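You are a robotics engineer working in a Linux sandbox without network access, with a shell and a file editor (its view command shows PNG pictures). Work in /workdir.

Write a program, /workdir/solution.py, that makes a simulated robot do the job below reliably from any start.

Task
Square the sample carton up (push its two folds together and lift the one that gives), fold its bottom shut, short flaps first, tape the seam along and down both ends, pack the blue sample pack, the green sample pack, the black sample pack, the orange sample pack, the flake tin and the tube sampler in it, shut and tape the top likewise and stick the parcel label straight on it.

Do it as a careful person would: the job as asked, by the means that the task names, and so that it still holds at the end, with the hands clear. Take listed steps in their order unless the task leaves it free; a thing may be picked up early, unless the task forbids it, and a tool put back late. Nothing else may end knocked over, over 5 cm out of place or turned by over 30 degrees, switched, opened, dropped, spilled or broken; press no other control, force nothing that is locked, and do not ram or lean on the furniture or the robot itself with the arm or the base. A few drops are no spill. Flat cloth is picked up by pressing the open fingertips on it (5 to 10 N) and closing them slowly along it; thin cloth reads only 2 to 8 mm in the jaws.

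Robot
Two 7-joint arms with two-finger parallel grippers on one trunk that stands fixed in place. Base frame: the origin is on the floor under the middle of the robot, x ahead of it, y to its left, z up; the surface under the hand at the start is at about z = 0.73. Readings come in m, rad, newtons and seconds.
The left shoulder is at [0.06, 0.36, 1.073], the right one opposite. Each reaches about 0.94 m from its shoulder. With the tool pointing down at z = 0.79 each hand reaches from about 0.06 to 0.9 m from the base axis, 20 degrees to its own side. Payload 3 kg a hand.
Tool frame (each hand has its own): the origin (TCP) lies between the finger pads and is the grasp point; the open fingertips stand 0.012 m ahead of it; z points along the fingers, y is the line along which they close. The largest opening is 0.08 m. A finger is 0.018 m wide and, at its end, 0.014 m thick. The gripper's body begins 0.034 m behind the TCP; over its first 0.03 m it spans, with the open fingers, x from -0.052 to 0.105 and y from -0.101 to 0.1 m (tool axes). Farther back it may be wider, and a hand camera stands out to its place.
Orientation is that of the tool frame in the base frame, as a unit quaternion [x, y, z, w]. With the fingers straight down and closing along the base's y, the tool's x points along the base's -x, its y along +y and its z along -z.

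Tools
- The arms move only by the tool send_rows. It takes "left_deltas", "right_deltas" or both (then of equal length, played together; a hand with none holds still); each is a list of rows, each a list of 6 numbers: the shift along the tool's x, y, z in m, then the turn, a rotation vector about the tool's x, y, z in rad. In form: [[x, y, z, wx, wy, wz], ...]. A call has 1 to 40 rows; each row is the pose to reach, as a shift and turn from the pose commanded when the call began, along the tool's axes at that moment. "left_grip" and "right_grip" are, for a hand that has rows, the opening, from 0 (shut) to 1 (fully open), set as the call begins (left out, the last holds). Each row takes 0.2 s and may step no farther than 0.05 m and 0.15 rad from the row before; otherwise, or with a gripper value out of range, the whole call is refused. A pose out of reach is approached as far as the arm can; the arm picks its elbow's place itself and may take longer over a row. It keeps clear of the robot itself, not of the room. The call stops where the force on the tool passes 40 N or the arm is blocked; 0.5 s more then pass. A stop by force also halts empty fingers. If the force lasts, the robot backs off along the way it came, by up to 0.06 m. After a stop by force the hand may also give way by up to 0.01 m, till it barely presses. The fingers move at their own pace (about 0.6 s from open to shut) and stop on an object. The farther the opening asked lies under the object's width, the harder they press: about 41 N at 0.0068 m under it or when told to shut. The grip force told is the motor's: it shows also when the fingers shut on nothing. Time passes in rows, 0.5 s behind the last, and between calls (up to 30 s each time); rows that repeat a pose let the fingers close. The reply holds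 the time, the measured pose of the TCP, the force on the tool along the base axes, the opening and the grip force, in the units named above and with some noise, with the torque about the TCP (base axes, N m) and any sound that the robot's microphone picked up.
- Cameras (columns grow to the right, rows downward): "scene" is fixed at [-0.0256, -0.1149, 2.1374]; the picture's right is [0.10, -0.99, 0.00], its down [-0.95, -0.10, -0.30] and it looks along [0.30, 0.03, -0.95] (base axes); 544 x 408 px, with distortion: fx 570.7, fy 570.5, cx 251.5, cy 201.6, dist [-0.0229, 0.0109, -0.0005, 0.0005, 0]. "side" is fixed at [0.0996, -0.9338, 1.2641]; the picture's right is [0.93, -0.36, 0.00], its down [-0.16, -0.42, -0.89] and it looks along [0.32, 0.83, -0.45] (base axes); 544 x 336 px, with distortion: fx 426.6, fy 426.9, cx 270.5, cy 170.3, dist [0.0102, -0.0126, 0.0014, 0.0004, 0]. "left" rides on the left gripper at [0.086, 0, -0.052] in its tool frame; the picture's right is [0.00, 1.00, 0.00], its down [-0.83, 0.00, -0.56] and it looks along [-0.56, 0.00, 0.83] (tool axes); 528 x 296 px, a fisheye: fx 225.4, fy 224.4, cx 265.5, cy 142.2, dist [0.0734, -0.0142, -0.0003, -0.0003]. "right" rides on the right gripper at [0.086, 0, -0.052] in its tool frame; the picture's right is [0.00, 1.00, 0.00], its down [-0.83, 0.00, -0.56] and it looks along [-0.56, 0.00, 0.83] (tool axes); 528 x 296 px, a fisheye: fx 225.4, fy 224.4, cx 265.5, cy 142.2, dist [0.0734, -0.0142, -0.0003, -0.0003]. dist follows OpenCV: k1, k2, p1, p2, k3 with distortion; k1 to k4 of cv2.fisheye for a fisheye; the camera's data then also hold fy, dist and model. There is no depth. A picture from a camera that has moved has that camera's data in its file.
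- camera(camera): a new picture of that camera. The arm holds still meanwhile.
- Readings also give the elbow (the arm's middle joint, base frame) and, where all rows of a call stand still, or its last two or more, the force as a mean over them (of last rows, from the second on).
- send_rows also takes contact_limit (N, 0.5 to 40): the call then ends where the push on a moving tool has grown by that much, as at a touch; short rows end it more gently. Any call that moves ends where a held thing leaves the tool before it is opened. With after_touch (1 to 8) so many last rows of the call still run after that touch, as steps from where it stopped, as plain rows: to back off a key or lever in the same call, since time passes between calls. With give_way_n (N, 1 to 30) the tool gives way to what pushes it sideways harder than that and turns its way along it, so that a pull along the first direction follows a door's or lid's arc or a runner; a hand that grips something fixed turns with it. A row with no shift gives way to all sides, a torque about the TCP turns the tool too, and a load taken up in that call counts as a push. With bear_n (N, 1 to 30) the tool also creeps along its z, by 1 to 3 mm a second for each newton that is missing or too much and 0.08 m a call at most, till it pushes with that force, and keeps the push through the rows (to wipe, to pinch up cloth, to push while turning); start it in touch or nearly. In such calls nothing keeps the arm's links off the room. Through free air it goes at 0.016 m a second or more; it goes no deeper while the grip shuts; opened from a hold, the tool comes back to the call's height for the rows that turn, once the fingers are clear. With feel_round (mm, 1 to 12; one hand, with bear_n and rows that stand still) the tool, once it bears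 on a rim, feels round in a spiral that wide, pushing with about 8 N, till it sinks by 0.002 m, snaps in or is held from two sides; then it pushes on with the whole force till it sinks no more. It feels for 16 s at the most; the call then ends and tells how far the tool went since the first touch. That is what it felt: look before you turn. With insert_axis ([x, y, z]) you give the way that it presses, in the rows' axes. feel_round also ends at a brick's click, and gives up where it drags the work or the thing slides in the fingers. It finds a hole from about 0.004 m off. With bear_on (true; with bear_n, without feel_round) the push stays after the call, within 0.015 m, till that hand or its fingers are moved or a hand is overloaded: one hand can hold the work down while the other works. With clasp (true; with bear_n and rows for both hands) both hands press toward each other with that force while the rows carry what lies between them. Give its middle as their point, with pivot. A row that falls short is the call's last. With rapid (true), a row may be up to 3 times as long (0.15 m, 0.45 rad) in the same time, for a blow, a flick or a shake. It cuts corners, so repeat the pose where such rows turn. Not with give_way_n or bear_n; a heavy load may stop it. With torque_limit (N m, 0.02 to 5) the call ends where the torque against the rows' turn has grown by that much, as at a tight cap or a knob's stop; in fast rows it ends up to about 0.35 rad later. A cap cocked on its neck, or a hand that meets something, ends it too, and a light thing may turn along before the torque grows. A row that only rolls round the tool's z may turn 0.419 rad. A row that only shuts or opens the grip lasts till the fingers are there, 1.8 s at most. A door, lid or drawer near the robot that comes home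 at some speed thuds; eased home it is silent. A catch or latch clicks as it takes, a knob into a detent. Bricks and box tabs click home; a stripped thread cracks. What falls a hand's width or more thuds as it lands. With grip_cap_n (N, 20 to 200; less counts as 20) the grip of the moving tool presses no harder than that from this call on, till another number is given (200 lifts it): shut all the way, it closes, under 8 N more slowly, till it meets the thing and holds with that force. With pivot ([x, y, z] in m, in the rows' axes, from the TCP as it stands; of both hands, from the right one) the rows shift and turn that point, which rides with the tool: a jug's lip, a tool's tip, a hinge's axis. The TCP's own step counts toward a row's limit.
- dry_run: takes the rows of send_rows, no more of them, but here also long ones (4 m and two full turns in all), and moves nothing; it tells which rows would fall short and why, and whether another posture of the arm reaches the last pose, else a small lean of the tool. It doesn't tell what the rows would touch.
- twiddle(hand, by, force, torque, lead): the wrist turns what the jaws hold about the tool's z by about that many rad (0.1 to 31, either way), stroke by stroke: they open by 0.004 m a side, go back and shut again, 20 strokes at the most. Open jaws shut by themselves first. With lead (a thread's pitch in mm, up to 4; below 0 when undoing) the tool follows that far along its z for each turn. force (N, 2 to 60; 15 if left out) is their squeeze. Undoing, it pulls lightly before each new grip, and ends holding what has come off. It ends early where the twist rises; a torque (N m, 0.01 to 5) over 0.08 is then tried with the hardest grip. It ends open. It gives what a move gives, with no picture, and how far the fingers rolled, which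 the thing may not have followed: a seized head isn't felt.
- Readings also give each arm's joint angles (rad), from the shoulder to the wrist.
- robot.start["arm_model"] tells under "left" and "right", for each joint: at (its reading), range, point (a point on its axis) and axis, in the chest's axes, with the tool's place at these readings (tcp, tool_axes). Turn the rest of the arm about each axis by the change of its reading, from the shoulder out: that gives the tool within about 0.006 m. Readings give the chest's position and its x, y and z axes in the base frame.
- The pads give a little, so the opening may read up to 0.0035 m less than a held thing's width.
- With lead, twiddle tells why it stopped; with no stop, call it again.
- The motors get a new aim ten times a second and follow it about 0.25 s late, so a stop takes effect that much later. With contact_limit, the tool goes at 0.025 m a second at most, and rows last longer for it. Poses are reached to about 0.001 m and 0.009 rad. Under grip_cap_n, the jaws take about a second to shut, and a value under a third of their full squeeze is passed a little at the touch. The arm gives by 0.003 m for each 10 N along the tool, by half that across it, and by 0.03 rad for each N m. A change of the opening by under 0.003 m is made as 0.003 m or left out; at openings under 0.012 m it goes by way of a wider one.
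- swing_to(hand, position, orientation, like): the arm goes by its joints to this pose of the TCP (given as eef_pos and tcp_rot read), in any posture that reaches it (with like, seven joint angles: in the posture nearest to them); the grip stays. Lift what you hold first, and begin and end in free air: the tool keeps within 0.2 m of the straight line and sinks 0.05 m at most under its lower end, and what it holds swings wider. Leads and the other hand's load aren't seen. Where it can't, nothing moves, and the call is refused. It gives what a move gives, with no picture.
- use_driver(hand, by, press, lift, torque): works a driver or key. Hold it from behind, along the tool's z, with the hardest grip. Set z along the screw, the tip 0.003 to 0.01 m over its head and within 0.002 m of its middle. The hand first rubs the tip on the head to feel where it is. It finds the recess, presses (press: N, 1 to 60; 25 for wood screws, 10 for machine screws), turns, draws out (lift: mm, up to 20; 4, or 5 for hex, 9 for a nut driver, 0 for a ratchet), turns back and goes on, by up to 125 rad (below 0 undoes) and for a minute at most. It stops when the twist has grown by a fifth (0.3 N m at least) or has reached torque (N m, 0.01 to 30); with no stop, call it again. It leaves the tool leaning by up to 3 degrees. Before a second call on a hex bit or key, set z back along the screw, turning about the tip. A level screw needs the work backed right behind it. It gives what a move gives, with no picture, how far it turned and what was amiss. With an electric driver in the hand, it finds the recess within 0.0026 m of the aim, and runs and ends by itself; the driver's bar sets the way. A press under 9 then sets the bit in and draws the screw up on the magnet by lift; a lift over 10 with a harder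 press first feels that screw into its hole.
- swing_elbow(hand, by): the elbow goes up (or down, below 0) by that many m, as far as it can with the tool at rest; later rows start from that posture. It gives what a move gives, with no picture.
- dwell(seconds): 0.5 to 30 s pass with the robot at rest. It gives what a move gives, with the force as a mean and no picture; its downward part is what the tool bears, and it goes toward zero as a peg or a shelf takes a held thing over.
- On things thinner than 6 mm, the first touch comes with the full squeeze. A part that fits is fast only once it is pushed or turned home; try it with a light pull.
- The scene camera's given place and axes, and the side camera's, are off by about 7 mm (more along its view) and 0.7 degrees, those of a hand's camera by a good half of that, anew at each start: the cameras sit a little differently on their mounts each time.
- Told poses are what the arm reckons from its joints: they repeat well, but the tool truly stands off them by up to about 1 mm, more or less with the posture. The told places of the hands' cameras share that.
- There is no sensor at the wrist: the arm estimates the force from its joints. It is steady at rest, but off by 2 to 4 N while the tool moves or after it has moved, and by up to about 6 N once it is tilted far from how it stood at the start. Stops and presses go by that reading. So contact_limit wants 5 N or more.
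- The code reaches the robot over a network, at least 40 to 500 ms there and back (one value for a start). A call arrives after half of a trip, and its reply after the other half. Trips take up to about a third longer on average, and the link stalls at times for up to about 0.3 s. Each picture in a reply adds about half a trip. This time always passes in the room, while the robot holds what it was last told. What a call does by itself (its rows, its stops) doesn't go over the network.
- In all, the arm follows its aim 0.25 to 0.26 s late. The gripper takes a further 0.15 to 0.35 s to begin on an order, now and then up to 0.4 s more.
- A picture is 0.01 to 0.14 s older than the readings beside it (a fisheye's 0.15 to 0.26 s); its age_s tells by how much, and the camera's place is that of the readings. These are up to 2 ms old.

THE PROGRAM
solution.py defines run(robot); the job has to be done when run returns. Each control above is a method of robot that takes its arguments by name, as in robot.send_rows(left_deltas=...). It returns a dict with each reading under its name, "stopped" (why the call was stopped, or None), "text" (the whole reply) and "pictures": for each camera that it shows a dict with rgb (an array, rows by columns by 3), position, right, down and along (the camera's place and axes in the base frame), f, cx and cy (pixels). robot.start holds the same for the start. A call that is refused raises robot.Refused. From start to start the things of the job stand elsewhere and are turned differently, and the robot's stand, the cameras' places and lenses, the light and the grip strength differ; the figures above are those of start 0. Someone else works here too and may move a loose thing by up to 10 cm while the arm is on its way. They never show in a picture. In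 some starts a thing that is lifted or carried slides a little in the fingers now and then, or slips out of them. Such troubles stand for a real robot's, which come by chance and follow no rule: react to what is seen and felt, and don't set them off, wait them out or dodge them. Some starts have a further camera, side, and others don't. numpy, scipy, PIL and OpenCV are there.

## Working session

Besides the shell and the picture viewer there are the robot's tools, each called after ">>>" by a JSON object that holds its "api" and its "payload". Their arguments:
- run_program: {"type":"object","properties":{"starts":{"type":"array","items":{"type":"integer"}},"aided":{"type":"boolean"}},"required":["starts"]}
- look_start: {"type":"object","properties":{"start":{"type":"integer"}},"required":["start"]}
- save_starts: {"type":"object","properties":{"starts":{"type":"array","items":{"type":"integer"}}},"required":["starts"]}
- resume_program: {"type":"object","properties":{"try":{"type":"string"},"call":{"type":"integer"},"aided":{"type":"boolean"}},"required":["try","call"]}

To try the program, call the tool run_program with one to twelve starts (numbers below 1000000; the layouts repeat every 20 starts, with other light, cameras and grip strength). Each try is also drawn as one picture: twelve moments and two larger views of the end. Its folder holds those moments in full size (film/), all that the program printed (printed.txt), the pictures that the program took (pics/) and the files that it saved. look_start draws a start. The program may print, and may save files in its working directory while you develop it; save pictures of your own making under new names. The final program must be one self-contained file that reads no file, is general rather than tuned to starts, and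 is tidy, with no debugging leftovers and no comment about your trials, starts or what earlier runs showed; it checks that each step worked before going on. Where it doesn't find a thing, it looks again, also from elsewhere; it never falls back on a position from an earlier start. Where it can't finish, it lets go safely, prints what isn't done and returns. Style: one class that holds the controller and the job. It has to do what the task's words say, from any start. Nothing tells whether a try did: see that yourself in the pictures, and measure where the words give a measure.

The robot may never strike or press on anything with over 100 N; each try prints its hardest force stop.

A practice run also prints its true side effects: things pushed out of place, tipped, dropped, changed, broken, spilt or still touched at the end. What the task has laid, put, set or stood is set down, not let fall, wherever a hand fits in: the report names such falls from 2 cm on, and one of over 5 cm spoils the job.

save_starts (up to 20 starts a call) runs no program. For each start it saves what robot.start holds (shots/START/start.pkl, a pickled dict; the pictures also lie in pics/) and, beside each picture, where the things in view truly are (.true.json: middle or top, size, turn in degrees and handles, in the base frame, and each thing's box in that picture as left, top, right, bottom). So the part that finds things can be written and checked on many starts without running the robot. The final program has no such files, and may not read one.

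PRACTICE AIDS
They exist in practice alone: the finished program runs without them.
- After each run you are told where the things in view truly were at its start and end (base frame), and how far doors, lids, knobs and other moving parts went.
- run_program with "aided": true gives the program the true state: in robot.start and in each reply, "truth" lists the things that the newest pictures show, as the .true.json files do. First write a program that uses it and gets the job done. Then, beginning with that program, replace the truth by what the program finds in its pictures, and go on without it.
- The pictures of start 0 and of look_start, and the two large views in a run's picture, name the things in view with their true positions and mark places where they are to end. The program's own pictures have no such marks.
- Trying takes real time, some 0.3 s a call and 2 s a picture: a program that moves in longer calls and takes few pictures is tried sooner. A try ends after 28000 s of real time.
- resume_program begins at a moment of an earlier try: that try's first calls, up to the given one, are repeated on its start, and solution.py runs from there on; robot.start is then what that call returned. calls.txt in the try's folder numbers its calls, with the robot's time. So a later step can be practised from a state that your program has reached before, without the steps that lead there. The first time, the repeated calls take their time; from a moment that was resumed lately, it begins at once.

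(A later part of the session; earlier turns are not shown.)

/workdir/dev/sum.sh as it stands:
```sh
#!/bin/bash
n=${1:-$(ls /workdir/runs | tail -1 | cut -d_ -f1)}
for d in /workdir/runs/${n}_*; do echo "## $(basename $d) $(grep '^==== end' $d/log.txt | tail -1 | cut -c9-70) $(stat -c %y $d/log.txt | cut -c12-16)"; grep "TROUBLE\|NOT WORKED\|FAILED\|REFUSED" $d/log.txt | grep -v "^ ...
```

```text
truly, parts that move: sample carton back top flap turns from 90 (shut) to 0 (open) degrees: 0 at the start, 0 to 2.9 on the way, 1.1 at the end; sample carton back wall turns from 90 (shut) to 0 (open) degrees: 178 at the start, 45 to 178 on the way, 87.9 at the end; sample carton front top flap turns from 90 (shut) to 0 (open) degrees: 0 at the start, -1.4 to 1.1 on the way, 0.6 at the end; sample carton left top flap turns from 90 (shut) to 0 (open) degrees: 0 at the start, 0 to 0.3 on the way, 0.2 at the end; sample carton left wall turns from 90 (shut) to 0 (open) degrees: 2 at the start, 2 to 135.1 on the way, 92.1 at the end; sample carton left bottom flap turns from 90 (shut) to 0 (open) degrees: 0 at the start, 0 to 135.1 on the way, 90 at the end; sample carton right wall turns from 90 (shut) to 0 (open) degrees: 2 at the start, 2 to 135.1 on the way, 92.1 at the end; sample carton right bottom flap turns from 90 (shut) to 0 (open) degrees: -0 at the start, -0.1 to 134.4 on the way, 90 at the end
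Trouble in taping the bottom: a pose was out of reach
CRASH SystemExit('too many misses') [('attempt', 1855), ('attempt', 1828), ('checked', 1853)]
FAILED 6 taping the bottom call 450

start 43: the program ran to its end; ended at 913 s after 442 calls; force stops 1, the hardest at 40 N; side effects: none; picture: runs/080_start43/film.png
truly, at the start (base frame, m): sample carton middle [0.492, 0.034, 0.732], turned -91.0 degrees; sample pack middle [0.345, 0.264, 0.752], turned -3.0 degrees; sample carton inside top [0.447, 0.034, 0.813], turned -91.0 degrees; sample pack middle [0.433, 0.26, 0.752], turned -3.0 degrees; sample pack middle [0.521, 0.256, 0.752], turned -3.0 degrees; sample pack middle [0.609, 0.252, 0.752], turned -3.0 degrees; flake tin middle [0.403, 0.383, 0.753], turned -93.0 degrees; tube sampler middle [0.552, 0.376, 0.757], turned -93.0 degrees; parcel label middle [0.504, -0.466, 0.805], turned -87.0 degrees; sample board middle [0.479, 0.31, 0.735], turned -93.0 degrees; carton leaflet middle [0.828, 0.098, 0.863], turned -97.0 degrees; sample carton back top flap middle [0.582, -0.127, 0.741], turned to 0.0 degrees (shut 90.0, open 0.0); sample carton front top flap middle [0.583, 0.033, 0.732], turned to 0.0 degrees (shut 90.0, open 0.0); sample carton left top flap middle [0.58, 0.068, 0.738], turned to 0.0 degrees (shut 90.0, open 0.0); muslin middle [0.663, 0.54, 0.752], its own corners [[0.67, 0.576, 0.731], [0.763, 0.572, 0.75], [0.599, 0.54, 0.772], [0.529, 0.556, 0.735]], 20% lying open; sample carton back wall middle [0.491, -0.126, 0.741], turned to 178.0 degrees (shut 90.0, open 0.0)
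truly, at the end (base frame, m): sample carton middle [0.487, 0.056, 0.782], turned 10.0 degrees; sample pack middle [0.361, 0.289, 0.752], turned -5.0 degrees; sample carton inside top [0.502, -0.024, 0.738], turned 10.0 degrees; sample pack middle [0.429, 0.26, 0.752], turned -1.0 degrees; sample pack middle [0.521, 0.256, 0.752], turned -3.0 degrees; sample pack middle [0.609, 0.252, 0.752], turned -3.0 degrees; flake tin middle [0.403, 0.383, 0.753], turned -93.0 degrees; tube sampler middle [0.552, 0.376, 0.757], turned -93.0 degrees; parcel label middle [0.504, -0.466, 0.805], turned -87.0 degrees; sample board middle [0.479, 0.31, 0.735], turned -93.0 degrees; sample carton front top flap middle [0.481, 0.091, 0.853], turned to -60.2 degrees (shut 90.0, open 0.0); sample carton front bottom flap middle [0.494, 0.016, 0.732], turned to 90.1 degrees (shut 90.0, open 0.0); sample carton left top flap middle [0.354, -0.051, 0.853], turned to -54.7 degrees (shut 90.0, open 0.0); sample carton left wall middle [0.387, -0.045, 0.782], turned to 89.8 degrees (shut 90.0, open 0.0); label feeder middle [0.53, -0.465, 0.767], turned -87.0 degrees; sample carton left bottom flap middle [0.427, -0.037, 0.736], turned to 89.8 degrees (shut 90.0, open 0.0)
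truly, parts that move: sample carton back top flap turns from 90 (shut) to 0 (open) degrees: 0 at the start, -102.5 to 1.1 on the way, -60.1 at the end; sample carton front top flap turns from 90 (shut) to 0 (open) degrees: 0 at the start, -103 to 0.6 on the way, -60.2 at the end; sample carton left top flap turns from 90 (shut) to 0 (open) degrees: 0 at the start, -100.1 to 0 on the way, -54.7 at the end; sample carton back wall turns from 90 (shut) to 0 (open) degrees: 178 at the start, 45 to 178 on the way, 90.2 at the end; sample carton left bottom flap turns from 90 (shut) to 0 (open) degrees: 0 at the start, 0 to 131.8 on the way, 89.8 at the end; sample carton left wall turns from 90 (shut) to 0 (open) degrees: 2 at the start, 2 to 135 on the way, 89.8 at the end; sample carton front bottom flap turns from 90 (shut) to 0 (open) degrees: 0 at the start, -103.5 to 90.3 on the way, 90.1 at the end; sample carton right wall turns from 90 (shut) to 0 (open) degrees: 2 at the start, 2 to 135 on the way, 89.8 at the end
Trouble in packing the blue sample pack: the blue sample pack could not be taken
Trouble in packing the blue sample pack: the blue sample pack could not be taken
Trouble in packing the blue sample pack: the blue sample pack could not be taken
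Trouble in packing the blue sample pack: the blue sample pack could not be taken
CRASH SystemExit('too many troubles') [('attempt', 1855), ('attempt', 1823), ('back_off', 1859)]
FAILED 10 packing the blue sample pack call 442

start 44: the program ran to its end; ended at 1540 s after 652 calls; force stops 0; side effects: none; picture: runs/080_start44/film.png
truly, at the start (base frame, m): sample pack middle [0.309, 0.193, 0.752], turned 3.0 degrees; sample carton inside top [0.518, -0.081, 0.813], turned 178.0 degrees; sample pack middle [0.396, 0.198, 0.752], turned 3.0 degrees; sample pack middle [0.484, 0.203, 0.752], turned 3.0 degrees; sample pack middle [0.572, 0.207, 0.752], turned 3.0 degrees; flake tin middle [0.354, 0.317, 0.753], turned -87.0 degrees; tube sampler middle [0.503, 0.326, 0.757], turned -87.0 degrees; parcel label middle [0.439, -0.508, 0.805], turned -93.0 degrees; sample carton left top flap middle [0.548, -0.214, 0.738], turned to 0.0 degrees (shut 90.0, open 0.0); sample carton front top flap middle [0.513, -0.216, 0.732], turned to 0.0 degrees (shut 90.0, open 0.0); red tape gun middle [0.418, -0.323, 0.759], turned 2.0 degrees; sample board middle [0.437, 0.252, 0.735], turned -87.0 degrees; sample carton left wall middle [0.551, -0.126, 0.738], turned to 2.0 degrees (shut 90.0, open 0.0); sample carton back top flap middle [0.353, -0.211, 0.741], turned to 0.0 degrees (shut 90.0, open 0.0); sample carton back wall middle [0.356, -0.119, 0.741], turned to 178.0 degrees (shut 90.0, open 0.0); sample carton left bottom flap middle [0.554, -0.039, 0.738], turned to 0.0 degrees (shut 90.0, open 0.0)
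truly, at the end (base frame, m): sample carton middle [0.421, -0.015, 0.782], turned 29.0 degrees; sample pack middle [0.504, -0.054, 0.749], turned 32.0 degrees; sample carton inside top [0.461, -0.086, 0.738], turned 29.0 degrees; sample pack middle [0.428, -0.105, 0.749], turned 30.0 degrees; sample pack middle [0.507, -0.059, 0.772], turned 29.0 degrees; sample pack middle [0.426, -0.105, 0.772], turned 29.0 degrees; flake tin middle [0.496, -0.061, 0.795], turned -150.0 degrees; tube sampler middle [0.427, -0.106, 0.8], turned -151.0 degrees; parcel label middle [0.439, -0.508, 0.805], turned -93.0 degrees; sample carton left top flap middle [0.395, -0.123, 0.829], turned to 90.0 degrees (shut 90.0, open 0.0); sample carton front top flap middle [0.441, -0.05, 0.833], turned to 90.3 degrees (shut 90.0, open 0.0); sample carton back top flap middle [0.482, -0.122, 0.833], turned to 90.1 degrees (shut 90.0, open 0.0); sample carton right top flap middle [0.528, -0.049, 0.829], turned to 90.0 degrees (shut 90.0, open 0.0); sample carton left wall middle [0.36, -0.143, 0.782], turned to 89.7 degrees (shut 90.0, open 0.0); sample carton back wall middle [0.502, -0.157, 0.782], turned to 90.3 degrees (shut 90.0, open 0.0); sample carton right wall middle [0.563, -0.029, 0.782], turned to 89.7 degrees (shut 90.0, open 0.0)
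truly, parts that move: sample carton left top flap turns from 90 (shut) to 0 (open) degrees: 0 at the start, -99.8 to 98.3 on the way, 90 at the end; sample carton front top flap turns from 90 (shut) to 0 (open) degrees: 0 at the start, -103.6 to 90.3 on the way, 90.3 at the end; sample carton left wall turns from 90 (shut) to 0 (open) degrees: 2 at the start, 2 to 135 on the way, 89.7 at the end; sample carton back top flap turns from 90 (shut) to 0 (open) degrees: 0 at the start, -102.5 to 90.9 on the way, 90.1 at the end; sample carton back wall turns from 90 (shut) to 0 (open) degrees: 178 at the start, 45 to 178 on the way, 90.3 at the end; sample carton left bottom flap turns from 90 (shut) to 0 (open) degrees: 0 at the start, 0 to 132.9 on the way, 89.7 at the end; sample carton back bottom flap turns from 90 (shut) to 0 (open) degrees: 0 at the start, -104 to 90.3 on the way, 90 at the end; sample carton right bottom flap turns from 90 (shut) to 0 (open) degrees: -0 at the start, -0.1 to 134.7 on the way, 89.7 at the end
Trouble in taping the top: the roller did not meet the carton
Trouble in taping the top: the roller did not meet the carton
CRASH SystemExit('too many misses') [('attempt', 1855), ('attempt', 1828), ('checked', 1853)]
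FAILED 17 taping the top call 652

start 45: the program ran to its end; ended at 742 s after 318 calls; force stops 0; side effects: none; picture: runs/080_start45/film.png
truly, at the start (base frame, m): sample carton middle [0.396, -0.05, 0.732], turned -84.0 degrees; sample pack middle [0.249, 0.154, 0.752], turned 2.0 degrees; sample carton inside top [0.352, -0.054, 0.813], turned -84.0 degrees; sample pack middle [0.337, 0.157, 0.752], turned 2.0 degrees; sample pack middle [0.425, 0.16, 0.752], turned 2.0 degrees; sample pack middle [0.513, 0.163, 0.752], turned 2.0 degrees; flake tin middle [0.297, 0.278, 0.753], turned -88.0 degrees; tube sampler middle [0.447, 0.283, 0.757], turned -88.0 degrees; parcel label middle [0.43, -0.56, 0.805], turned -88.0 degrees; carton leaflet middle [0.697, -0.02, 0.863], turned -87.0 degrees; sample carton back top flap middle [0.504, -0.199, 0.741], turned to 0.0 degrees (shut 90.0, open 0.0); sample carton front top flap middle [0.487, -0.04, 0.732], turned to 0.0 degrees (shut 90.0, open 0.0); sample carton left top flap middle [0.479, -0.006, 0.738], turned to 0.0 degrees (shut 90.0, open 0.0); sample carton back wall middle [0.413, -0.209, 0.741], turned to 178.0 degrees (shut 90.0, open 0.0); sample carton right wall middle [0.416, -0.244, 0.735], turned to 2.0 degrees (shut 90.0, open 0.0); sample carton left wall middle [0.392, -0.015, 0.738], turned to 2.0 degrees (shut 90.0, open 0.0)
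truly, at the end (base frame, m): sample carton middle [0.287, -0.015, 0.861], turned -133.0 degrees; sample pack middle [0.249, 0.154, 0.752], turned 2.0 degrees; sample carton inside top [0.347, -0.071, 0.906], turned -133.0 degrees; sample pack middle [0.337, 0.157, 0.752], turned 2.0 degrees; sample pack middle [0.425, 0.16, 0.752], turned 2.0 degrees; sample pack middle [0.513, 0.163, 0.752], turned 2.0 degrees; flake tin middle [0.297, 0.278, 0.753], turned -88.0 degrees; tube sampler middle [0.447, 0.283, 0.757], turned -88.0 degrees; parcel label middle [0.43, -0.56, 0.805], turned -88.0 degrees; sample carton right bottom flap middle [0.296, -0.124, 0.908], turned to 90.0 degrees (shut 90.0, open 0.0); sample carton front bottom flap middle [0.317, -0.043, 0.912], turned to 90.3 degrees (shut 90.0, open 0.0); sample carton back bottom flap middle [0.381, -0.095, 0.912], turned to 90.2 degrees (shut 90.0, open 0.0); sample carton left bottom flap middle [0.402, -0.014, 0.908], turned to 90.0 degrees (shut 90.0, open 0.0); sample carton right wall middle [0.27, -0.155, 0.861], turned to 92.0 degrees (shut 90.0, open 0.0); sample carton back wall middle [0.411, -0.123, 0.861], turned to 88.0 degrees (shut 90.0, open 0.0); sample carton left wall middle [0.429, 0.017, 0.861], turned to 92.0 degrees (shut 90.0, open 0.0)
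truly, parts that move: sample carton back top flap turns from 90 (shut) to 0 (open) degrees: 0 at the start, 0 to 5.1 on the way, 5.1 at the end; sample carton front top flap turns from 90 (shut) to 0 (open) degrees: 0 at the start, 0 to 0.4 on the way, 0.3 at the end; sample carton left top flap turns from 90 (shut) to 0 (open) degrees: 0 at the start, 0 to 0.3 on the way, 0.2 at the end; sample carton back wall turns from 90 (shut) to 0 (open) degrees: 178 at the start, 45 to 178 on the way, 88 at the end; sample carton right wall turns from 90 (shut) to 0 (open) degrees: 2 at the start, 2 to 135 on the way, 92 at the end; sample carton left wall turns from 90 (shut) to 0 (open) degrees: 2 at the start, 2 to 135 on the way, 92 at the end; sample carton right bottom flap turns from 90 (shut) to 0 (open) degrees: -0 at the start, -0.1 to 134.4 on the way, 90 at the end; sample carton back bottom flap turns from 90 (shut) to 0 (open) degrees: 0 at the start, -103.9 to 90.3 on the way, 90.2 at the end
Trouble in taping the bottom: the roller did not meet the carton
Trouble in taping the bottom: the tape gun was not found
Trouble in taping the bottom: the tape gun was not found
CRASH SystemExit('too many misses') [('attempt', 1855), ('attempt', 1828), ('checked', 1853)]
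FAILED 6 taping the bottom call 318

start 49: the program ran to its end; ended at 1184 s after 512 calls; force stops 1, the hardest at 40 N; side effects: wj gun is still touched; picture: runs/080_start49/film.png
truly, at the start (base frame, m): sample carton middle [0.627, 0.044, 0.732], turned -91.0 degrees; sample pack middle [0.517, 0.25, 0.752], turned 1.0 degrees; sample carton inside top [0.582, 0.044, 0.813], turned -91.0 degrees; sample pack middle [0.605, 0.252, 0.752], turned 1.0 degrees; sample pack middle [0.693, 0.253, 0.752], turned 1.0 degrees; sample pack middle [0.781, 0.255, 0.752], turned 1.0 degrees; flake tin middle [0.567, 0.373, 0.753], turned -89.0 degrees; tube sampler middle [0.717, 0.375, 0.757], turned -89.0 degrees; parcel label middle [0.656, -0.461, 0.805], turned -94.0 degrees; sample carton back bottom flap middle [0.533, -0.115, 0.741], turned to 0.0 degrees (shut 90.0, open 0.0); sample carton right bottom flap middle [0.537, -0.15, 0.735], turned to -0.0 degrees (shut 90.0, open 0.0); sample carton back wall middle [0.625, -0.116, 0.741], turned to 178.0 degrees (shut 90.0, open 0.0); sample carton right wall middle [0.624, -0.151, 0.735], turned to 2.0 degrees (shut 90.0, open 0.0); sample carton back top flap middle [0.716, -0.117, 0.741], turned to 0.0 degrees (shut 90.0, open 0.0); red tape gun middle [0.673, -0.291, 0.759], turned -6.0 degrees; sample carton front bottom flap middle [0.535, 0.045, 0.732], turned to 0.0 degrees (shut 90.0, open 0.0)
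truly, at the end (base frame, m): sample carton middle [0.601, -0.133, 0.782], turned -159.0 degrees; sample pack middle [0.522, -0.073, 0.749], turned 17.0 degrees; sample carton inside top [0.572, -0.056, 0.738], turned -159.0 degrees; sample pack middle [0.616, -0.046, 0.749], turned -158.0 degrees; sample pack middle [0.528, -0.076, 0.772], turned 21.0 degrees; sample pack middle [0.607, -0.04, 0.771], turned 21.0 degrees; flake tin middle [0.53, -0.069, 0.795], turned -159.0 degrees; tube sampler middle [0.607, -0.04, 0.799], turned -159.0 degrees; parcel label middle [0.656, -0.461, 0.805], turned -94.0 degrees; red tape gun middle [0.398, -0.121, 1.08], turned -151.0 degrees; sample carton right top flap middle [0.5, -0.083, 0.831], turned to 87.0 degrees (shut 90.0, open 0.0); sample carton front top flap middle [0.59, -0.105, 0.861], turned to 47.3 degrees (shut 90.0, open 0.0); sample carton back top flap middle [0.553, -0.007, 0.861], turned to 46.8 degrees (shut 90.0, open 0.0); sample carton right wall middle [0.462, -0.097, 0.782], turned to 89.8 degrees (shut 90.0, open 0.0); sample carton left top flap middle [0.643, -0.029, 0.831], turned to 87.0 degrees (shut 90.0, open 0.0); sample carton back wall middle [0.543, 0.02, 0.782], turned to 90.2 degrees (shut 90.0, open 0.0)
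truly, parts that move: sample carton back bottom flap turns from 90 (shut) to 0 (open) degrees: 0 at the start, -103.3 to 90.3 on the way, 90.1 at the end; sample carton right bottom flap turns from 90 (shut) to 0 (open) degrees: -0 at the start, -0 to 132.3 on the way, 89.7 at the end; sample carton back wall turns from 90 (shut) to 0 (open) degrees: 178 at the start, 45 to 178 on the way, 90.2 at the end; sample carton right wall turns from 90 (shut) to 0 (open) degrees: 2 at the start, 2 to 135 on the way, 89.8 at the end; sample carton back top flap turns from 90 (shut) to 0 (open) degrees: 0 at the start, -103.2 to 90.3 on the way, 46.8 at the end; sample carton front bottom flap turns from 90 (shut) to 0 (open) degrees: 0 at the start, -103.7 to 90.3 on the way, 90 at the end; sample carton left bottom flap turns from 90 (shut) to 0 (open) degrees: 0 at the start, 0 to 133 on the way, 89.7 at the end; sample carton left wall turns from 90 (shut) to 0 (open) degrees: 2 at the start, 2 to 135 on the way, 89.8 at the end
Trouble in squaring the carton up: stopped in row 3 (right hand): the force on the tool passed its limit at 40 N (the readings are from after the stop); the commanded pose is now the measured one
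Trouble in packing the green sample pack: stopped in row 4 (left hand): the held thing left the tool; the commanded pose is now the measured one
Trouble in taping the top: it is out of reach
Trouble in taping the top: it is out of reach
CRASH SystemExit('too many troubles') [('attempt', 1855), ('attempt', 1823), ('back_off', 1859)]
FAILED 17 taping the top call 512

start 50: the program ran to its end; ended at 705 s after 318 calls; force stops 1, the hardest at 40 N; side effects: none; picture: runs/080_start50/film.png
truly, at the start (base frame, m): sample carton middle [0.502, 0.091, 0.732], turned -90.0 degrees; sample pack middle [0.361, 0.289, 0.752], turned 3.0 degrees; sample carton inside top [0.457, 0.091, 0.813], turned -90.0 degrees; sample pack middle [0.449, 0.294, 0.752], turned 3.0 degrees; sample pack middle [0.537, 0.298, 0.752], turned 3.0 degrees; sample pack middle [0.625, 0.303, 0.752], turned 3.0 degrees; flake tin middle [0.407, 0.413, 0.753], turned -87.0 degrees; tube sampler middle [0.556, 0.422, 0.757], turned -87.0 degrees; parcel label middle [0.545, -0.42, 0.805], turned -91.0 degrees; sample carton back wall middle [0.503, -0.069, 0.741], turned to 178.0 degrees (shut 90.0, open 0.0); sample carton back bottom flap middle [0.412, -0.069, 0.741], turned to 0.0 degrees (shut 90.0, open 0.0); sample carton right bottom flap middle [0.416, -0.104, 0.735], turned to -0.0 degrees (shut 90.0, open 0.0); sample carton back top flap middle [0.595, -0.068, 0.741], turned to 0.0 degrees (shut 90.0, open 0.0); sample board middle [0.49, 0.348, 0.735], turned -87.0 degrees; red tape gun middle [0.464, -0.255, 0.759], turned -4.0 degrees; sample carton front bottom flap middle [0.411, 0.091, 0.732], turned to 0.0 degrees (shut 90.0, open 0.0)
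truly, at the end (base frame, m): sample carton middle [0.386, 0.096, 0.861], turned -140.0 degrees; sample pack middle [0.361, 0.29, 0.752], turned 3.0 degrees; sample carton inside top [0.438, 0.034, 0.906], turned -140.0 degrees; sample pack middle [0.449, 0.294, 0.752], turned 3.0 degrees; sample pack middle [0.537, 0.299, 0.752], turned 3.0 degrees; sample pack middle [0.625, 0.303, 0.752], turned 3.0 degrees; flake tin middle [0.407, 0.414, 0.753], turned -87.0 degrees; tube sampler middle [0.556, 0.422, 0.757], turned -87.0 degrees; parcel label middle [0.545, -0.42, 0.805], turned -91.0 degrees; sample carton front bottom flap middle [0.412, 0.065, 0.912], turned to 90.3 degrees (shut 90.0, open 0.0); sample carton right bottom flap middle [0.38, -0.016, 0.908], turned to 90.0 degrees (shut 90.0, open 0.0); sample carton back bottom flap middle [0.464, 0.001, 0.912], turned to 90.1 degrees (shut 90.0, open 0.0); sample carton left bottom flap middle [0.496, 0.082, 0.908], turned to 90.0 degrees (shut 90.0, open 0.0); sample carton right wall middle [0.349, -0.042, 0.861], turned to 89.5 degrees (shut 90.0, open 0.0); sample carton back wall middle [0.49, -0.03, 0.861], turned to 90.5 degrees (shut 90.0, open 0.0); sample carton left wall middle [0.527, 0.108, 0.861], turned to 89.5 degrees (shut 90.0, open 0.0)
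truly, parts that move: sample carton back wall turns from 90 (shut) to 0 (open) degrees: 178 at the start, 45 to 178 on the way, 90.5 at the end; sample carton back bottom flap turns from 90 (shut) to 0 (open) degrees: 0 at the start, -103.6 to 90.3 on the way, 90.1 at the end; sample carton right bottom flap turns from 90 (shut) to 0 (open) degrees: -0 at the start, -0 to 133.3 on the way, 90 at the end; sample carton back top flap turns from 90 (shut) to 0 (open) degrees: 0 at the start, -0.4 to 2.7 on the way, 1.3 at the end; sample carton front bottom flap turns from 90 (shut) to 0 (open) degrees: 0 at the start, -105.3 to 90.3 on the way, 90.3 at the end; sample carton left bottom flap turns from 90 (shut) to 0 (open) degrees: 0 at the start, 0 to 133.4 on the way, 90 at the end; sample carton left wall turns from 90 (shut) to 0 (open) degrees: 2 at the start, 2 to 135.1 on the way, 89.5 at the end; sample carton left top flap turns from 90 (shut) to 0 (open) degrees: 0 at the start, 0 to 0 on the way, 0 at the end
Trouble in squaring the carton up: stopped in row 3 (right hand): the force on the tool passed its limit at 40 N (the readings are from after the stop); the commanded pose is now the measured one
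Trouble in taping the bottom: the roller did not meet the carton
CRASH SystemExit('too many misses') [('attempt', 1855), ('attempt', 1828), ('checked', 1853)]
FAILED 6 taping the bottom call 318

start 53: the program ran to its end; ended at 756 s after 340 calls; force stops 0; side effects: none; picture: runs/080_start53/film.png
truly, at the start (base frame, m): sample carton middle [0.479, 0.118, 0.732], turned -85.0 degrees; sample pack middle [0.366, 0.325, 0.752], turned -2.0 degrees; sample carton inside top [0.435, 0.114, 0.813], turned -85.0 degrees; sample pack middle [0.454, 0.322, 0.752], turned -2.0 degrees; sample pack middle [0.542, 0.318, 0.752], turned -2.0 degrees; sample pack middle [0.63, 0.315, 0.752], turned -2.0 degrees; flake tin middle [0.423, 0.445, 0.753], turned -92.0 degrees; tube sampler middle [0.573, 0.439, 0.757], turned -92.0 degrees; parcel label middle [0.5, -0.42, 0.805], turned -90.0 degrees; sample board middle [0.5, 0.372, 0.735], turned -92.0 degrees; sample carton back top flap middle [0.585, -0.033, 0.741], turned to 0.0 degrees (shut 90.0, open 0.0); sample carton back wall middle [0.494, -0.041, 0.741], turned to 178.0 degrees (shut 90.0, open 0.0); carton leaflet middle [0.803, 0.048, 0.863], turned -92.0 degrees; sample carton right wall middle [0.497, -0.076, 0.735], turned to 2.0 degrees (shut 90.0, open 0.0); sample carton front top flap middle [0.57, 0.126, 0.732], turned to 0.0 degrees (shut 90.0, open 0.0); sample carton back bottom flap middle [0.403, -0.049, 0.741], turned to 0.0 degrees (shut 90.0, open 0.0)
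truly, at the end (base frame, m): sample carton middle [0.372, 0.065, 0.861], turned -143.0 degrees; sample pack middle [0.366, 0.325, 0.752], turned -2.0 degrees; sample carton inside top [0.421, -0.001, 0.906], turned -143.0 degrees; sample pack middle [0.454, 0.322, 0.752], turned -2.0 degrees; sample pack middle [0.542, 0.318, 0.752], turned -2.0 degrees; sample pack middle [0.63, 0.315, 0.752], turned -2.0 degrees; flake tin middle [0.423, 0.445, 0.753], turned -92.0 degrees; tube sampler middle [0.573, 0.439, 0.757], turned -92.0 degrees; parcel label middle [0.5, -0.42, 0.805], turned -90.0 degrees; sample carton right bottom flap middle [0.36, -0.047, 0.908], turned to 90.0 degrees (shut 90.0, open 0.0); sample carton front bottom flap middle [0.397, 0.032, 0.912], turned to 90.3 degrees (shut 90.0, open 0.0); sample carton back bottom flap middle [0.446, -0.034, 0.912], turned to 90.2 degrees (shut 90.0, open 0.0); sample carton left bottom flap middle [0.482, 0.045, 0.908], turned to 90.0 degrees (shut 90.0, open 0.0); sample carton right wall middle [0.328, -0.071, 0.861], turned to 89.8 degrees (shut 90.0, open 0.0); sample carton back wall middle [0.47, -0.067, 0.861], turned to 90.2 degrees (shut 90.0, open 0.0); sample carton left wall middle [0.515, 0.069, 0.861], turned to 89.8 degrees (shut 90.0, open 0.0)
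truly, parts that move: sample carton back top flap turns from 90 (shut) to 0 (open) degrees: 0 at the start, -0.2 to 1.5 on the way, 0.8 at the end; sample carton back wall turns from 90 (shut) to 0 (open) degrees: 178 at the start, 45 to 178 on the way, 90.2 at the end; sample carton right wall turns from 90 (shut) to 0 (open) degrees: 2 at the start, 2 to 135.1 on the way, 89.8 at the end; sample carton front top flap turns from 90 (shut) to 0 (open) degrees: 0 at the start, 0 to 0.7 on the way, 0.4 at the end; sample carton back bottom flap turns from 90 (shut) to 0 (open) degrees: 0 at the start, -104.7 to 90.3 on the way, 90.2 at the end; sample carton left wall turns from 90 (shut) to 0 (open) degrees: 2 at the start, 2 to 135.1 on the way, 89.8 at the end; sample carton right bottom flap turns from 90 (shut) to 0 (open) degrees: -0 at the start, -0 to 131.5 on the way, 90 at the end; sample carton left bottom flap turns from 90 (shut) to 0 (open) degrees: 0 at the start, 0 to 134.3 on the way, 90 at the end
Trouble in taping the bottom: the roller did not meet the carton
Trouble in taping the bottom: the roller did not meet the carton
CRASH SystemExit('too many misses') [('attempt', 1855), ('attempt', 1828), ('checked', 1853)]
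FAILED 6 taping the bottom call 340

start 57: the program ran to its end; ended at 1304 s after 632 calls; force stops 0; side effects: none; picture: runs/080_start57/film.png
truly, at the start (base frame, m): sample carton middle [0.611, 0.047, 0.732], turned -71.0 degrees; sample pack middle [0.509, 0.255, 0.752], turned 2.0 degrees; sample carton inside top [0.569, 0.032, 0.813], turned -71.0 degrees; sample pack middle [0.597, 0.258, 0.752], turned 2.0 degrees; sample pack middle [0.684, 0.262, 0.752], turned 2.0 degrees; sample pack middle [0.772, 0.266, 0.752], turned 2.0 degrees; flake tin middle [0.556, 0.379, 0.753], turned -88.0 degrees; tube sampler middle [0.705, 0.385, 0.757], turned -88.0 degrees; parcel label middle [0.68, -0.464, 0.805], turned -91.0 degrees; sample board middle [0.638, 0.312, 0.735], turned -88.0 degrees; sample carton left bottom flap middle [0.517, 0.051, 0.738], turned to 0.0 degrees (shut 90.0, open 0.0); sample carton left top flap middle [0.682, 0.108, 0.738], turned to 0.0 degrees (shut 90.0, open 0.0); sample carton front bottom flap middle [0.525, 0.017, 0.732], turned to 0.0 degrees (shut 90.0, open 0.0); muslin middle [0.813, 0.54, 0.752], its own corners [[0.82, 0.576, 0.731], [0.913, 0.572, 0.75], [0.749, 0.54, 0.772], [0.679, 0.556, 0.735]], 20% lying open; sample carton left wall middle [0.599, 0.08, 0.738], turned to 2.0 degrees (shut 90.0, open 0.0); sample carton back bottom flap middle [0.577, -0.134, 0.741], turned to 0.0 degrees (shut 90.0, open 0.0)
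truly, at the end (base frame, m): sample carton middle [0.619, -0.157, 0.782], turned -175.0 degrees; sample pack middle [0.659, -0.071, 0.749], turned 5.0 degrees; sample carton inside top [0.612, -0.076, 0.738], turned -175.0 degrees; sample pack middle [0.574, -0.076, 0.748], turned 6.0 degrees; sample pack middle [0.663, -0.07, 0.772], turned 5.0 degrees; sample pack middle [0.58, -0.078, 0.771], turned 6.0 degrees; flake tin middle [0.654, -0.075, 0.795], turned -176.0 degrees; tube sampler middle [0.586, -0.079, 0.798], turned -174.0 degrees; parcel label middle [0.613, -0.116, 0.835], turned -86.0 degrees; label feeder middle [0.706, -0.464, 0.767], turned -91.0 degrees
truly, parts that move: sample carton left bottom flap turns from 90 (shut) to 0 (open) degrees: 0 at the start, 0 to 133.3 on the way, 89.7 at the end; sample carton left top flap turns from 90 (shut) to 0 (open) degrees: 0 at the start, -98.2 to 105.7 on the way, 89.9 at the end; sample carton front bottom flap turns from 90 (shut) to 0 (open) degrees: 0 at the start, -103 to 90.3 on the way, 90 at the end; sample carton left wall turns from 90 (shut) to 0 (open) degrees: 2 at the start, 2 to 135 on the way, 87.6 at the end; sample carton back bottom flap turns from 90 (shut) to 0 (open) degrees: 0 at the start, -104.1 to 90.3 on the way, 90 at the end; sample carton back wall turns from 90 (shut) to 0 (open) degrees: 178 at the start, 45 to 178 on the way, 92.4 at the end; sample carton front top flap turns from 90 (shut) to 0 (open) degrees: 0 at the start, -102.8 to 90.7 on the way, 90.2 at the end; sample carton back top flap turns from 90 (shut) to 0 (open) degrees: 0 at the start, -101.9 to 90.3 on the way, 90.1 at the end
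Trouble in taping the bottom: the carton did not come within reach
Trouble in taping the bottom: the carton did not come within reach
done: call 632 t=1304

start 58: the program ran to its end; ended at 772 s after 379 calls; force stops 1, the hardest at 40 N; side effects: none; picture: runs/080_start58/film.png
truly, at the start (base frame, m): sample carton middle [0.58, 0.1, 0.732], turned -90.0 degrees; sample pack middle [0.466, 0.293, 0.752], turned 5.0 degrees; sample carton inside top [0.535, 0.1, 0.813], turned -90.0 degrees; sample pack middle [0.553, 0.3, 0.752], turned 5.0 degrees; sample pack middle [0.641, 0.307, 0.752], turned 5.0 degrees; sample pack middle [0.729, 0.314, 0.752], turned 5.0 degrees; flake tin middle [0.508, 0.418, 0.753], turned -85.0 degrees; tube sampler middle [0.657, 0.43, 0.757], turned -85.0 degrees; parcel label middle [0.61, -0.413, 0.805], turned -85.0 degrees; sample board middle [0.593, 0.355, 0.735], turned -85.0 degrees; sample carton back bottom flap middle [0.489, -0.06, 0.741], turned to 0.0 degrees (shut 90.0, open 0.0); sample carton right bottom flap middle [0.493, -0.095, 0.735], turned to -0.0 degrees (shut 90.0, open 0.0); sample carton back wall middle [0.58, -0.06, 0.741], turned to 178.0 degrees (shut 90.0, open 0.0); sample carton front bottom flap middle [0.489, 0.1, 0.732], turned to 0.0 degrees (shut 90.0, open 0.0); sample carton left bottom flap middle [0.493, 0.135, 0.738], turned to 0.0 degrees (shut 90.0, open 0.0); sample carton back top flap middle [0.671, -0.06, 0.741], turned to 0.0 degrees (shut 90.0, open 0.0)
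truly, at the end (base frame, m): sample carton middle [0.506, 0.096, 0.782], turned 9.0 degrees; sample pack middle [0.485, 0.257, 0.752], turned 5.0 degrees; sample carton inside top [0.519, 0.015, 0.738], turned 9.0 degrees; sample pack middle [0.555, 0.299, 0.752], turned 4.0 degrees; sample pack middle [0.641, 0.307, 0.752], turned 4.0 degrees; sample pack middle [0.729, 0.314, 0.752], turned 4.0 degrees; flake tin middle [0.508, 0.419, 0.753], turned -86.0 degrees; tube sampler middle [0.657, 0.431, 0.757], turned -86.0 degrees; parcel label middle [0.61, -0.413, 0.805], turned -85.0 degrees; sample carton front top flap middle [0.5, 0.13, 0.854], turned to -58.5 degrees (shut 90.0, open 0.0); sample board middle [0.593, 0.356, 0.735], turned -86.0 degrees; sample carton front bottom flap middle [0.513, 0.056, 0.732], turned to 90.2 degrees (shut 90.0, open 0.0); sample carton right wall middle [0.635, 0.034, 0.782], turned to 89.8 degrees (shut 90.0, open 0.0); sample carton right top flap middle [0.667, 0.04, 0.854], turned to -53.0 degrees (shut 90.0, open 0.0); sample carton right bottom flap middle [0.595, 0.028, 0.736], turned to 89.9 degrees (shut 90.0, open 0.0); sample carton left wall middle [0.404, -0.004, 0.782], turned to 89.8 degrees (shut 90.0, open 0.0)
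truly, parts that move: sample carton back bottom flap turns from 90 (shut) to 0 (open) degrees: 0 at the start, -102.7 to 90.3 on the way, 90 at the end; sample carton right bottom flap turns from 90 (shut) to 0 (open) degrees: -0 at the start, -0 to 133.9 on the way, 89.9 at the end; sample carton back wall turns from 90 (shut) to 0 (open) degrees: 178 at the start, 45 to 178 on the way, 90.2 at the end; sample carton front bottom flap turns from 90 (shut) to 0 (open) degrees: 0 at the start, -104.8 to 90.3 on the way, 90.2 at the end; sample carton left bottom flap turns from 90 (shut) to 0 (open) degrees: 0 at the start, 0 to 133.3 on the way, 89.9 at the end; sample carton back top flap turns from 90 (shut) to 0 (open) degrees: 0 at the start, -102.5 to 1.9 on the way, -58.1 at the end; sample carton left wall turns from 90 (shut) to 0 (open) degrees: 2 at the start, 2 to 135.1 on the way, 89.8 at the end; sample carton right wall turns from 90 (shut) to 0 (open) degrees: 2 at the start, 2 to 135.1 on the way, 89.8 at the end
Trouble in squaring the carton up: stopped in row 9 (right hand): the force on the tool passed its limit at 40 N (the readings are from after the stop); the commanded pose is now the measured one
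Trouble in packing the blue sample pack: stopped in row 3 (left hand): the held thing left the tool; the commanded pose is now the measured one
Trouble in packing the blue sample pack: the blue sample pack could not be taken
Trouble in packing the blue sample pack: the blue sample pack could not be taken
CRASH SystemExit('too many troubles') [('attempt', 1855), ('attempt', 1823), ('back_off', 1859)]
FAILED 10 packing the blue sample pack call 379

start 68: the program ran to its end; ended at 1013 s after 465 calls; force stops 1, the hardest at 40 N; side effects: wj gun is still touched; picture: runs/080_start68/film.png
truly, at the start (base frame, m): sample carton middle [0.394, -0.003, 0.732], turned -78.0 degrees; sample pack middle [0.248, 0.223, 0.752], turned -1.0 degrees; sample carton inside top [0.351, -0.013, 0.813], turned -78.0 degrees; sample pack middle [0.336, 0.221, 0.752], turned -1.0 degrees; sample pack middle [0.424, 0.219, 0.752], turned -1.0 degrees; sample pack middle [0.512, 0.217, 0.752], turned -1.0 degrees; flake tin middle [0.303, 0.344, 0.753], turned -91.0 degrees; tube sampler middle [0.453, 0.34, 0.757], turned -91.0 degrees; parcel label middle [0.431, -0.507, 0.805], turned -92.0 degrees; sample carton front top flap middle [0.484, 0.015, 0.732], turned to 0.0 degrees (shut 90.0, open 0.0); sample carton back top flap middle [0.517, -0.141, 0.741], turned to 0.0 degrees (shut 90.0, open 0.0); sample carton left top flap middle [0.473, 0.049, 0.738], turned to 0.0 degrees (shut 90.0, open 0.0); sample carton back wall middle [0.427, -0.16, 0.741], turned to 178.0 degrees (shut 90.0, open 0.0); sample carton left wall middle [0.387, 0.031, 0.738], turned to 2.0 degrees (shut 90.0, open 0.0); sample carton right top flap middle [0.52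, -0.176, 0.735], turned to -0.0 degrees (shut 90.0, open 0.0); carton leaflet middle [0.725, 0.002, 0.863], turned -77.0 degrees
truly, at the end (base frame, m): sample carton middle [0.411, -0.054, 0.782], turned 35.0 degrees; sample pack middle [0.49, -0.074, 0.749], turned 34.0 degrees; sample carton inside top [0.458, -0.121, 0.738], turned 35.0 degrees; sample pack middle [0.418, -0.13, 0.749], turned 35.0 degrees; sample pack middle [0.48, -0.071, 0.772], turned 35.0 degrees; sample pack middle [0.442, -0.13, 0.769], turned 35.0 degrees; flake tin middle [0.49, -0.093, 0.795], turned -145.0 degrees; tube sampler middle [0.436, -0.133, 0.799], turned -147.0 degrees; parcel label middle [0.431, -0.507, 0.805], turned -92.0 degrees; red tape gun middle [0.602, -0.01, 1.079], turned 38.0 degrees; sample carton left top flap middle [0.396, -0.164, 0.832], turned to 86.5 degrees (shut 90.0, open 0.0); sample carton front top flap middle [0.425, -0.074, 0.866], turned to 36.7 degrees (shut 90.0, open 0.0); sample carton back top flap middle [0.489, -0.164, 0.862], turned to 44.5 degrees (shut 90.0, open 0.0); sample carton left wall middle [0.363, -0.188, 0.782], turned to 89.8 degrees (shut 90.0, open 0.0); sample carton right top flap middle [0.521, -0.077, 0.831], turned to 86.8 degrees (shut 90.0, open 0.0); sample carton back wall middle [0.505, -0.188, 0.782], turned to 90.2 degrees (shut 90.0, open 0.0)
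truly, parts that move: sample carton front top flap turns from 90 (shut) to 0 (open) degrees: 0 at the start, -114.2 to 90.3 on the way, 36.7 at the end; sample carton back top flap turns from 90 (shut) to 0 (open) degrees: 0 at the start, -104.8 to 90.8 on the way, 44.5 at the end; sample carton left top flap turns from 90 (shut) to 0 (open) degrees: 0 at the start, -99.4 to 98.2 on the way, 86.5 at the end; sample carton back wall turns from 90 (shut) to 0 (open) degrees: 178 at the start, 45 to 178 on the way, 90.2 at the end; sample carton left wall turns from 90 (shut) to 0 (open) degrees: 2 at the start, 2 to 135 on the way, 89.8 at the end; sample carton right top flap turns from 90 (shut) to 0 (open) degrees: -0 at the start, -100.1 to 105.7 on the way, 86.8 at the end; sample carton back bottom flap turns from 90 (shut) to 0 (open) degrees: 0 at the start, -103.9 to 90.3 on the way, 90 at the end; sample carton left bottom flap turns from 90 (shut) to 0 (open) degrees: 0 at the start, 0 to 133.8 on the way, 89.7 at the end
Trouble in packing the orange sample pack: stopped in row 5 (left hand): the held thing left the tool; the commanded pose is now the measured one
Trouble in packing the orange sample pack: the carton has been moved
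Trouble in taping the top: stopped in row 8 (right hand): the force on the tool passed its limit at 40 N (the readings are from after the stop); the commanded pose is now the measured one
Trouble in taping the top: the carton has been moved
CRASH SystemExit('too many troubles') [('attempt', 1855), ('attempt', 1823), ('back_off', 1859)]
FAILED 17 taping the top call 465
```

```bash
cd /workdir; dev/sum.sh 080; cat /tmp/sweep1.txt | cut -c1-260; grep -H "far end\|near end\|^roller\|^droop" runs/080_*/log.txt | sed 's/runs.080_//; s/.log.txt//' | tr '\n' ';' | cut -c1-4000
```

```text
## 080_start40  6 taping the bottom False call 335 cpu 14.788 07:13
TROUBLE taping the bottom stopped in row 21 (right hand): the force on the tool passed its limit at 40 N
NOT WORKED taping the bottom
TROUBLE taping the bottom stopped in row 6 (right hand): the held thing left the tool
NOT WORKED taping the bottom
TROUBLE taping the bottom a pose was out of reach
NOT WORKED taping the bottom
NOT WORKED taping the bottom
## 080_start41  6 taping the bottom False call 375 cpu 22.986 07:18
TROUBLE taping the bottom the roller did not meet the carton
NOT WORKED taping the bottom
NOT WORKED taping the bottom
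NOT WORKED taping the bottom
NOT WORKED taping the bottom
## 080_start42  6 taping the bottom False call 450 cpu 26.626 07:24
TROUBLE taping the bottom a pose was out of reach
NOT WORKED taping the bottom
NOT WORKED taping the bottom
NOT WORKED taping the bottom
NOT WORKED taping the bottom
## 080_start43  10 packing the blue sample pack False call 442 cpu 13.803 07:16
TROUBLE packing the blue sample pack the blue sample pack could not be taken
NOT WORKED packing the blue sample pack
TROUBLE packing the blue sample pack the blue sample pack could not be taken
NOT WORKED packing the blue sample pack
TROUBLE packing the blue sample pack the blue sample pack could not be taken
NOT WORKED packing the blue sample pack
TROUBLE packing the blue sample pack the blue sample pack could not be taken
## 080_start44  17 taping the top False call 652 cpu 22.464 07:37
TROUBLE taping the top the roller did not meet the carton
NOT WORKED taping the top
NOT WORKED taping the top
TROUBLE taping the top the roller did not meet the carton
NOT WORKED taping the top
NOT WORKED taping the top
## 080_start45  6 taping the bottom False call 318 cpu 34.91 07:11
NOT WORKED taping the bottom
TROUBLE taping the bottom the roller did not meet the carton
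NOT WORKED taping the bottom
TROUBLE taping the bottom the tape gun was not found
NOT WORKED taping the bottom
TROUBLE taping the bottom the tape gun was not found
NOT WORKED taping the bottom
## 080_start49  17 taping the top False call 512 cpu 9.289 07:26
TROUBLE squaring the carton up stopped in row 3 (right hand): the force on the tool passed its limit at 40 N
NOT WORKED squaring the carton up
TROUBLE packing the green sample pack stopped in row 4 (left hand): the held thing left the tool
NOT WORKED packing the green sample pack
TROUBLE taping the top it is out of reach
NOT WORKED taping the top
TROUBLE taping the top it is out of reach
## 080_start50  6 taping the bottom False call 318 cpu 13.182 07:13
TROUBLE squaring the carton up stopped in row 3 (right hand): the force on the tool passed its limit at 40 N
NOT WORKED squaring the carton up
TROUBLE taping the bottom the roller did not meet the carton
NOT WORKED taping the bottom
NOT WORKED taping the bottom
NOT WORKED taping the bottom
## 080_start53  6 taping the bottom False call 340 cpu 16.156 07:14
NOT WORKED taping the bottom
TROUBLE taping the bottom the roller did not meet the carton
NOT WORKED taping the bottom
TROUBLE taping the bottom the roller did not meet the carton
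NOT WORKED taping the bottom
NOT WORKED taping the bottom
## 080_start57  20 putting the tape gun back True call 632 cpu 0.125 07:29
TROUBLE taping the bottom the carton did not come within reach
NOT WORKED taping the bottom
TROUBLE taping the bottom the carton did not come within reach
NOT WORKED taping the bottom
## 080_start58  10 packing the blue sample pack False call 379 cpu 7.353 07:12
TROUBLE squaring the carton up stopped in row 9 (right hand): the force on the tool passed its limit at 40 N
NOT WORKED squaring the carton up
TROUBLE packing the blue sample pack stopped in row 3 (left hand): the held thing left the tool
NOT WORKED packing the blue sample pack
TROUBLE packing the blue sample pack the blue sample pack could not be taken
NOT WORKED packing the blue sample pack
TROUBLE packing the blue sample pack the blue sample pack could not be taken
## 080_start68  17 taping the top False call 465 cpu 15.208 07:21
TROUBLE packing the orange sample pack stopped in row 5 (left hand): the held thing left the tool
NOT WORKED packing the orange sample pack
TROUBLE packing the orange sample pack the carton has been moved
NOT WORKED packing the orange sample pack
TROUBLE taping the top stopped in row 8 (right hand): the force on the tool passed its limit at 40 N
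NOT WORKED taping the top
TROUBLE taping the top the carton has been moved
## 2 ok cpu 135 slides 5
  6: rank 0.16 free_gun<take_gun<tape_seam; arms -2 h11-g2 stand_back<tape_seam; thing -5 rh0-feeder put_gun_back<tape_seam
  7: LOW place [ 0.444 -0.08  20.   ] 0.34
  17: LOW place [ 0.344 -0.055 50.   ] 0.35; arms -2 h11-g2 stand_back<tape_seam; thing -5 rh0-feeder put_gun_back<tape_seam
  18: HELD swing r
## 3 ok cpu 47 slides 5
  18: HELD swing r
## 4 ok cpu 97 slides 6
  6: arms -11 h16-a5 roll<feel_far_end<tape_seam
## 5 ok cpu 153 slides 4
  1: arms -2 h16-a2 swing<approach<begin
  6: rank 0.20 free_gun<take_gun<tape_seam; rank 0.25 lean_on<tape_seam; arms -0 h7-g2 stand_back<tape_seam
  17: arms -2 h11-g2 stand_back<tape_seam
  18: HELD swing r
## 6 ok cpu 41 slides 3
  16: arms -1 a1-a1 fold_top
  17: rank 0.24 work<work<slide_for; rank 0.24 begin<work<work; arms -2 h16-a4 lift_elbows<glide<approach
  18: HELD swing r
## 7 ok cpu 154 slides 4
  17: rank 0.21 work<work<slide_for; rank 0.21 begin<work<work; arms -2 h11-g2 stand_back<tape_seam
## 9 FAILED 17 cpu 129 slides 6
  15: HELD swing l
  17: TROUBLE it is out of reach
## 10 ok cpu 46 slides 5
  18: HELD swing r
## 11 ok cpu 40 slides 4
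  7: arms 0 a2-h16 glide<approach<begin
  16: arms -8 a1-a1 fold_top
## 12 ok cpu 85 slides 5
  17: rank 0.09 begin<lean_on<tape_seam; arms -25 h16-a5 roll<feel_far_end<tape_seam
## 13 ok cpu 36 slides 3
  16: arms 1 a1-a1 fold_top
  18: HELD swing r
## 14 ok cpu 152 slides 5
  1: rank 0.09 begin<drag<make_room
  6: arms -5 h16-a5 roll<feel_far_end<tape_seam
## 15 ok cpu 35 slides 3
## 16 ok cpu 42 slides 3
## 18 ok cpu 37 slides 3
  16: arms -10 a1-a1 fold_top
## 19 ok cpu 40 slides 4
  18: HELD swing r
Trouble in taping the top: it is out of reach
start40:droop 0.026 -0.844;start40:roller 0.005;start40:far end 0.003;start40:near end -0.0;start40:droop 0.026 -1.071;start40:roller 0.003;start40:far end 0.001;start40:near end 0.002;start40:droop 0.027 -0.004;start40:roller 0.003;start40:far end -0.003;start40:near end -0.001;start41:droop 0.027 0.286;start41:roller 0.001;start41:droop 0.027 0.471;start41:roller 0.001;start41:far end -0.003;start41:near end 0.0;start41:droop 0.028 0.661;start41:roller 0.001;start41:far end -0.002;start41:near end 0.002;start41:droop 0.027 -0.427;start41:roller 0.002;start41:far end -0.006;start41:near end 0.001;start42:droop 0.025 -2.14;start42:roller 0.003;start42:far end 0.003;start42:droop 0.025 -2.393;start42:roller 0.002;start42:far end -0.004;start42:near end 0.003;start42:droop 0.025 -2.247;start42:roller 0.002;start42:far end -0.002;start42:near end 0.002;start42:droop 0.025 -1.952;start42:roller 0.003;start42:far end -0.002;start42:near end 0.005;start43:droop 0.028 0.61;start43:roller 0.001;start43:far end -0.002;start43:near end -0.001;start44:droop 0.03 3.353;start44:roller -0.003;start44:far end -0.004;start44:near end -0.0;start44:droop 0.03 3.101;start44:roller -0.004;start44:droop 0.03 2.761;start44:roller -0.005;start44:far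 end -0.013;start44:near end 0.0;start44:droop 0.03 2.784;start44:roller -0.005;start44:droop 0.029 2.582;start44:roller -0.005;start44:far end -0.01;start44:near end 0.002;start45:droop 0.027 -0.109;start45:roller 0.003;start45:far end -0.018;start45:near end 0.0;start45:droop 0.027 -0.271;start45:roller 0.002;start49:droop 0.029 1.796;start49:roller -0.002;start49:far end -0.005;start49:near end 0.0;start49:droop 0.027 0.194;start49:droop 0.027 0.461;start50:droop 0.026 -0.668;start50:roller -0.0;start50:droop 0.027 0.145;start50:roller 0.001;start50:far end -0.01;start50:near end -0.0;start50:droop 0.027 0.173;start50:roller -0.001;start50:far end -0.017;start50:near end 0.002;start53:droop 0.027 -0.209;start53:roller 0.002;start53:far end -0.004;start53:near end 0.0;start53:droop 0.027 0.164;start53:roller 0.001;start53:droop 0.028 0.941;start53:roller 0.001;start53:droop 0.027 -0.212;start53:roller 0.002;start53:far end -0.003;start53:near end -0.0;start57:droop 0.027 -0.333;start57:roller -0.001;start57:far end 0.0;start57:near end -0.002;start57:droop 0.028 1.031;start57:roller -0.003;start57:far end 0.001;start57:near end -0.003;start58:droop 0.028 0.865;start58:roller -0.002;start58:far end -0.001;start58:near end -0.002;start68:droop 0.027 0.033;start68:roller 0.0;start68:far end -0.01;start68:near end -0.002;start68:droop 0.026 -0.884;
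```

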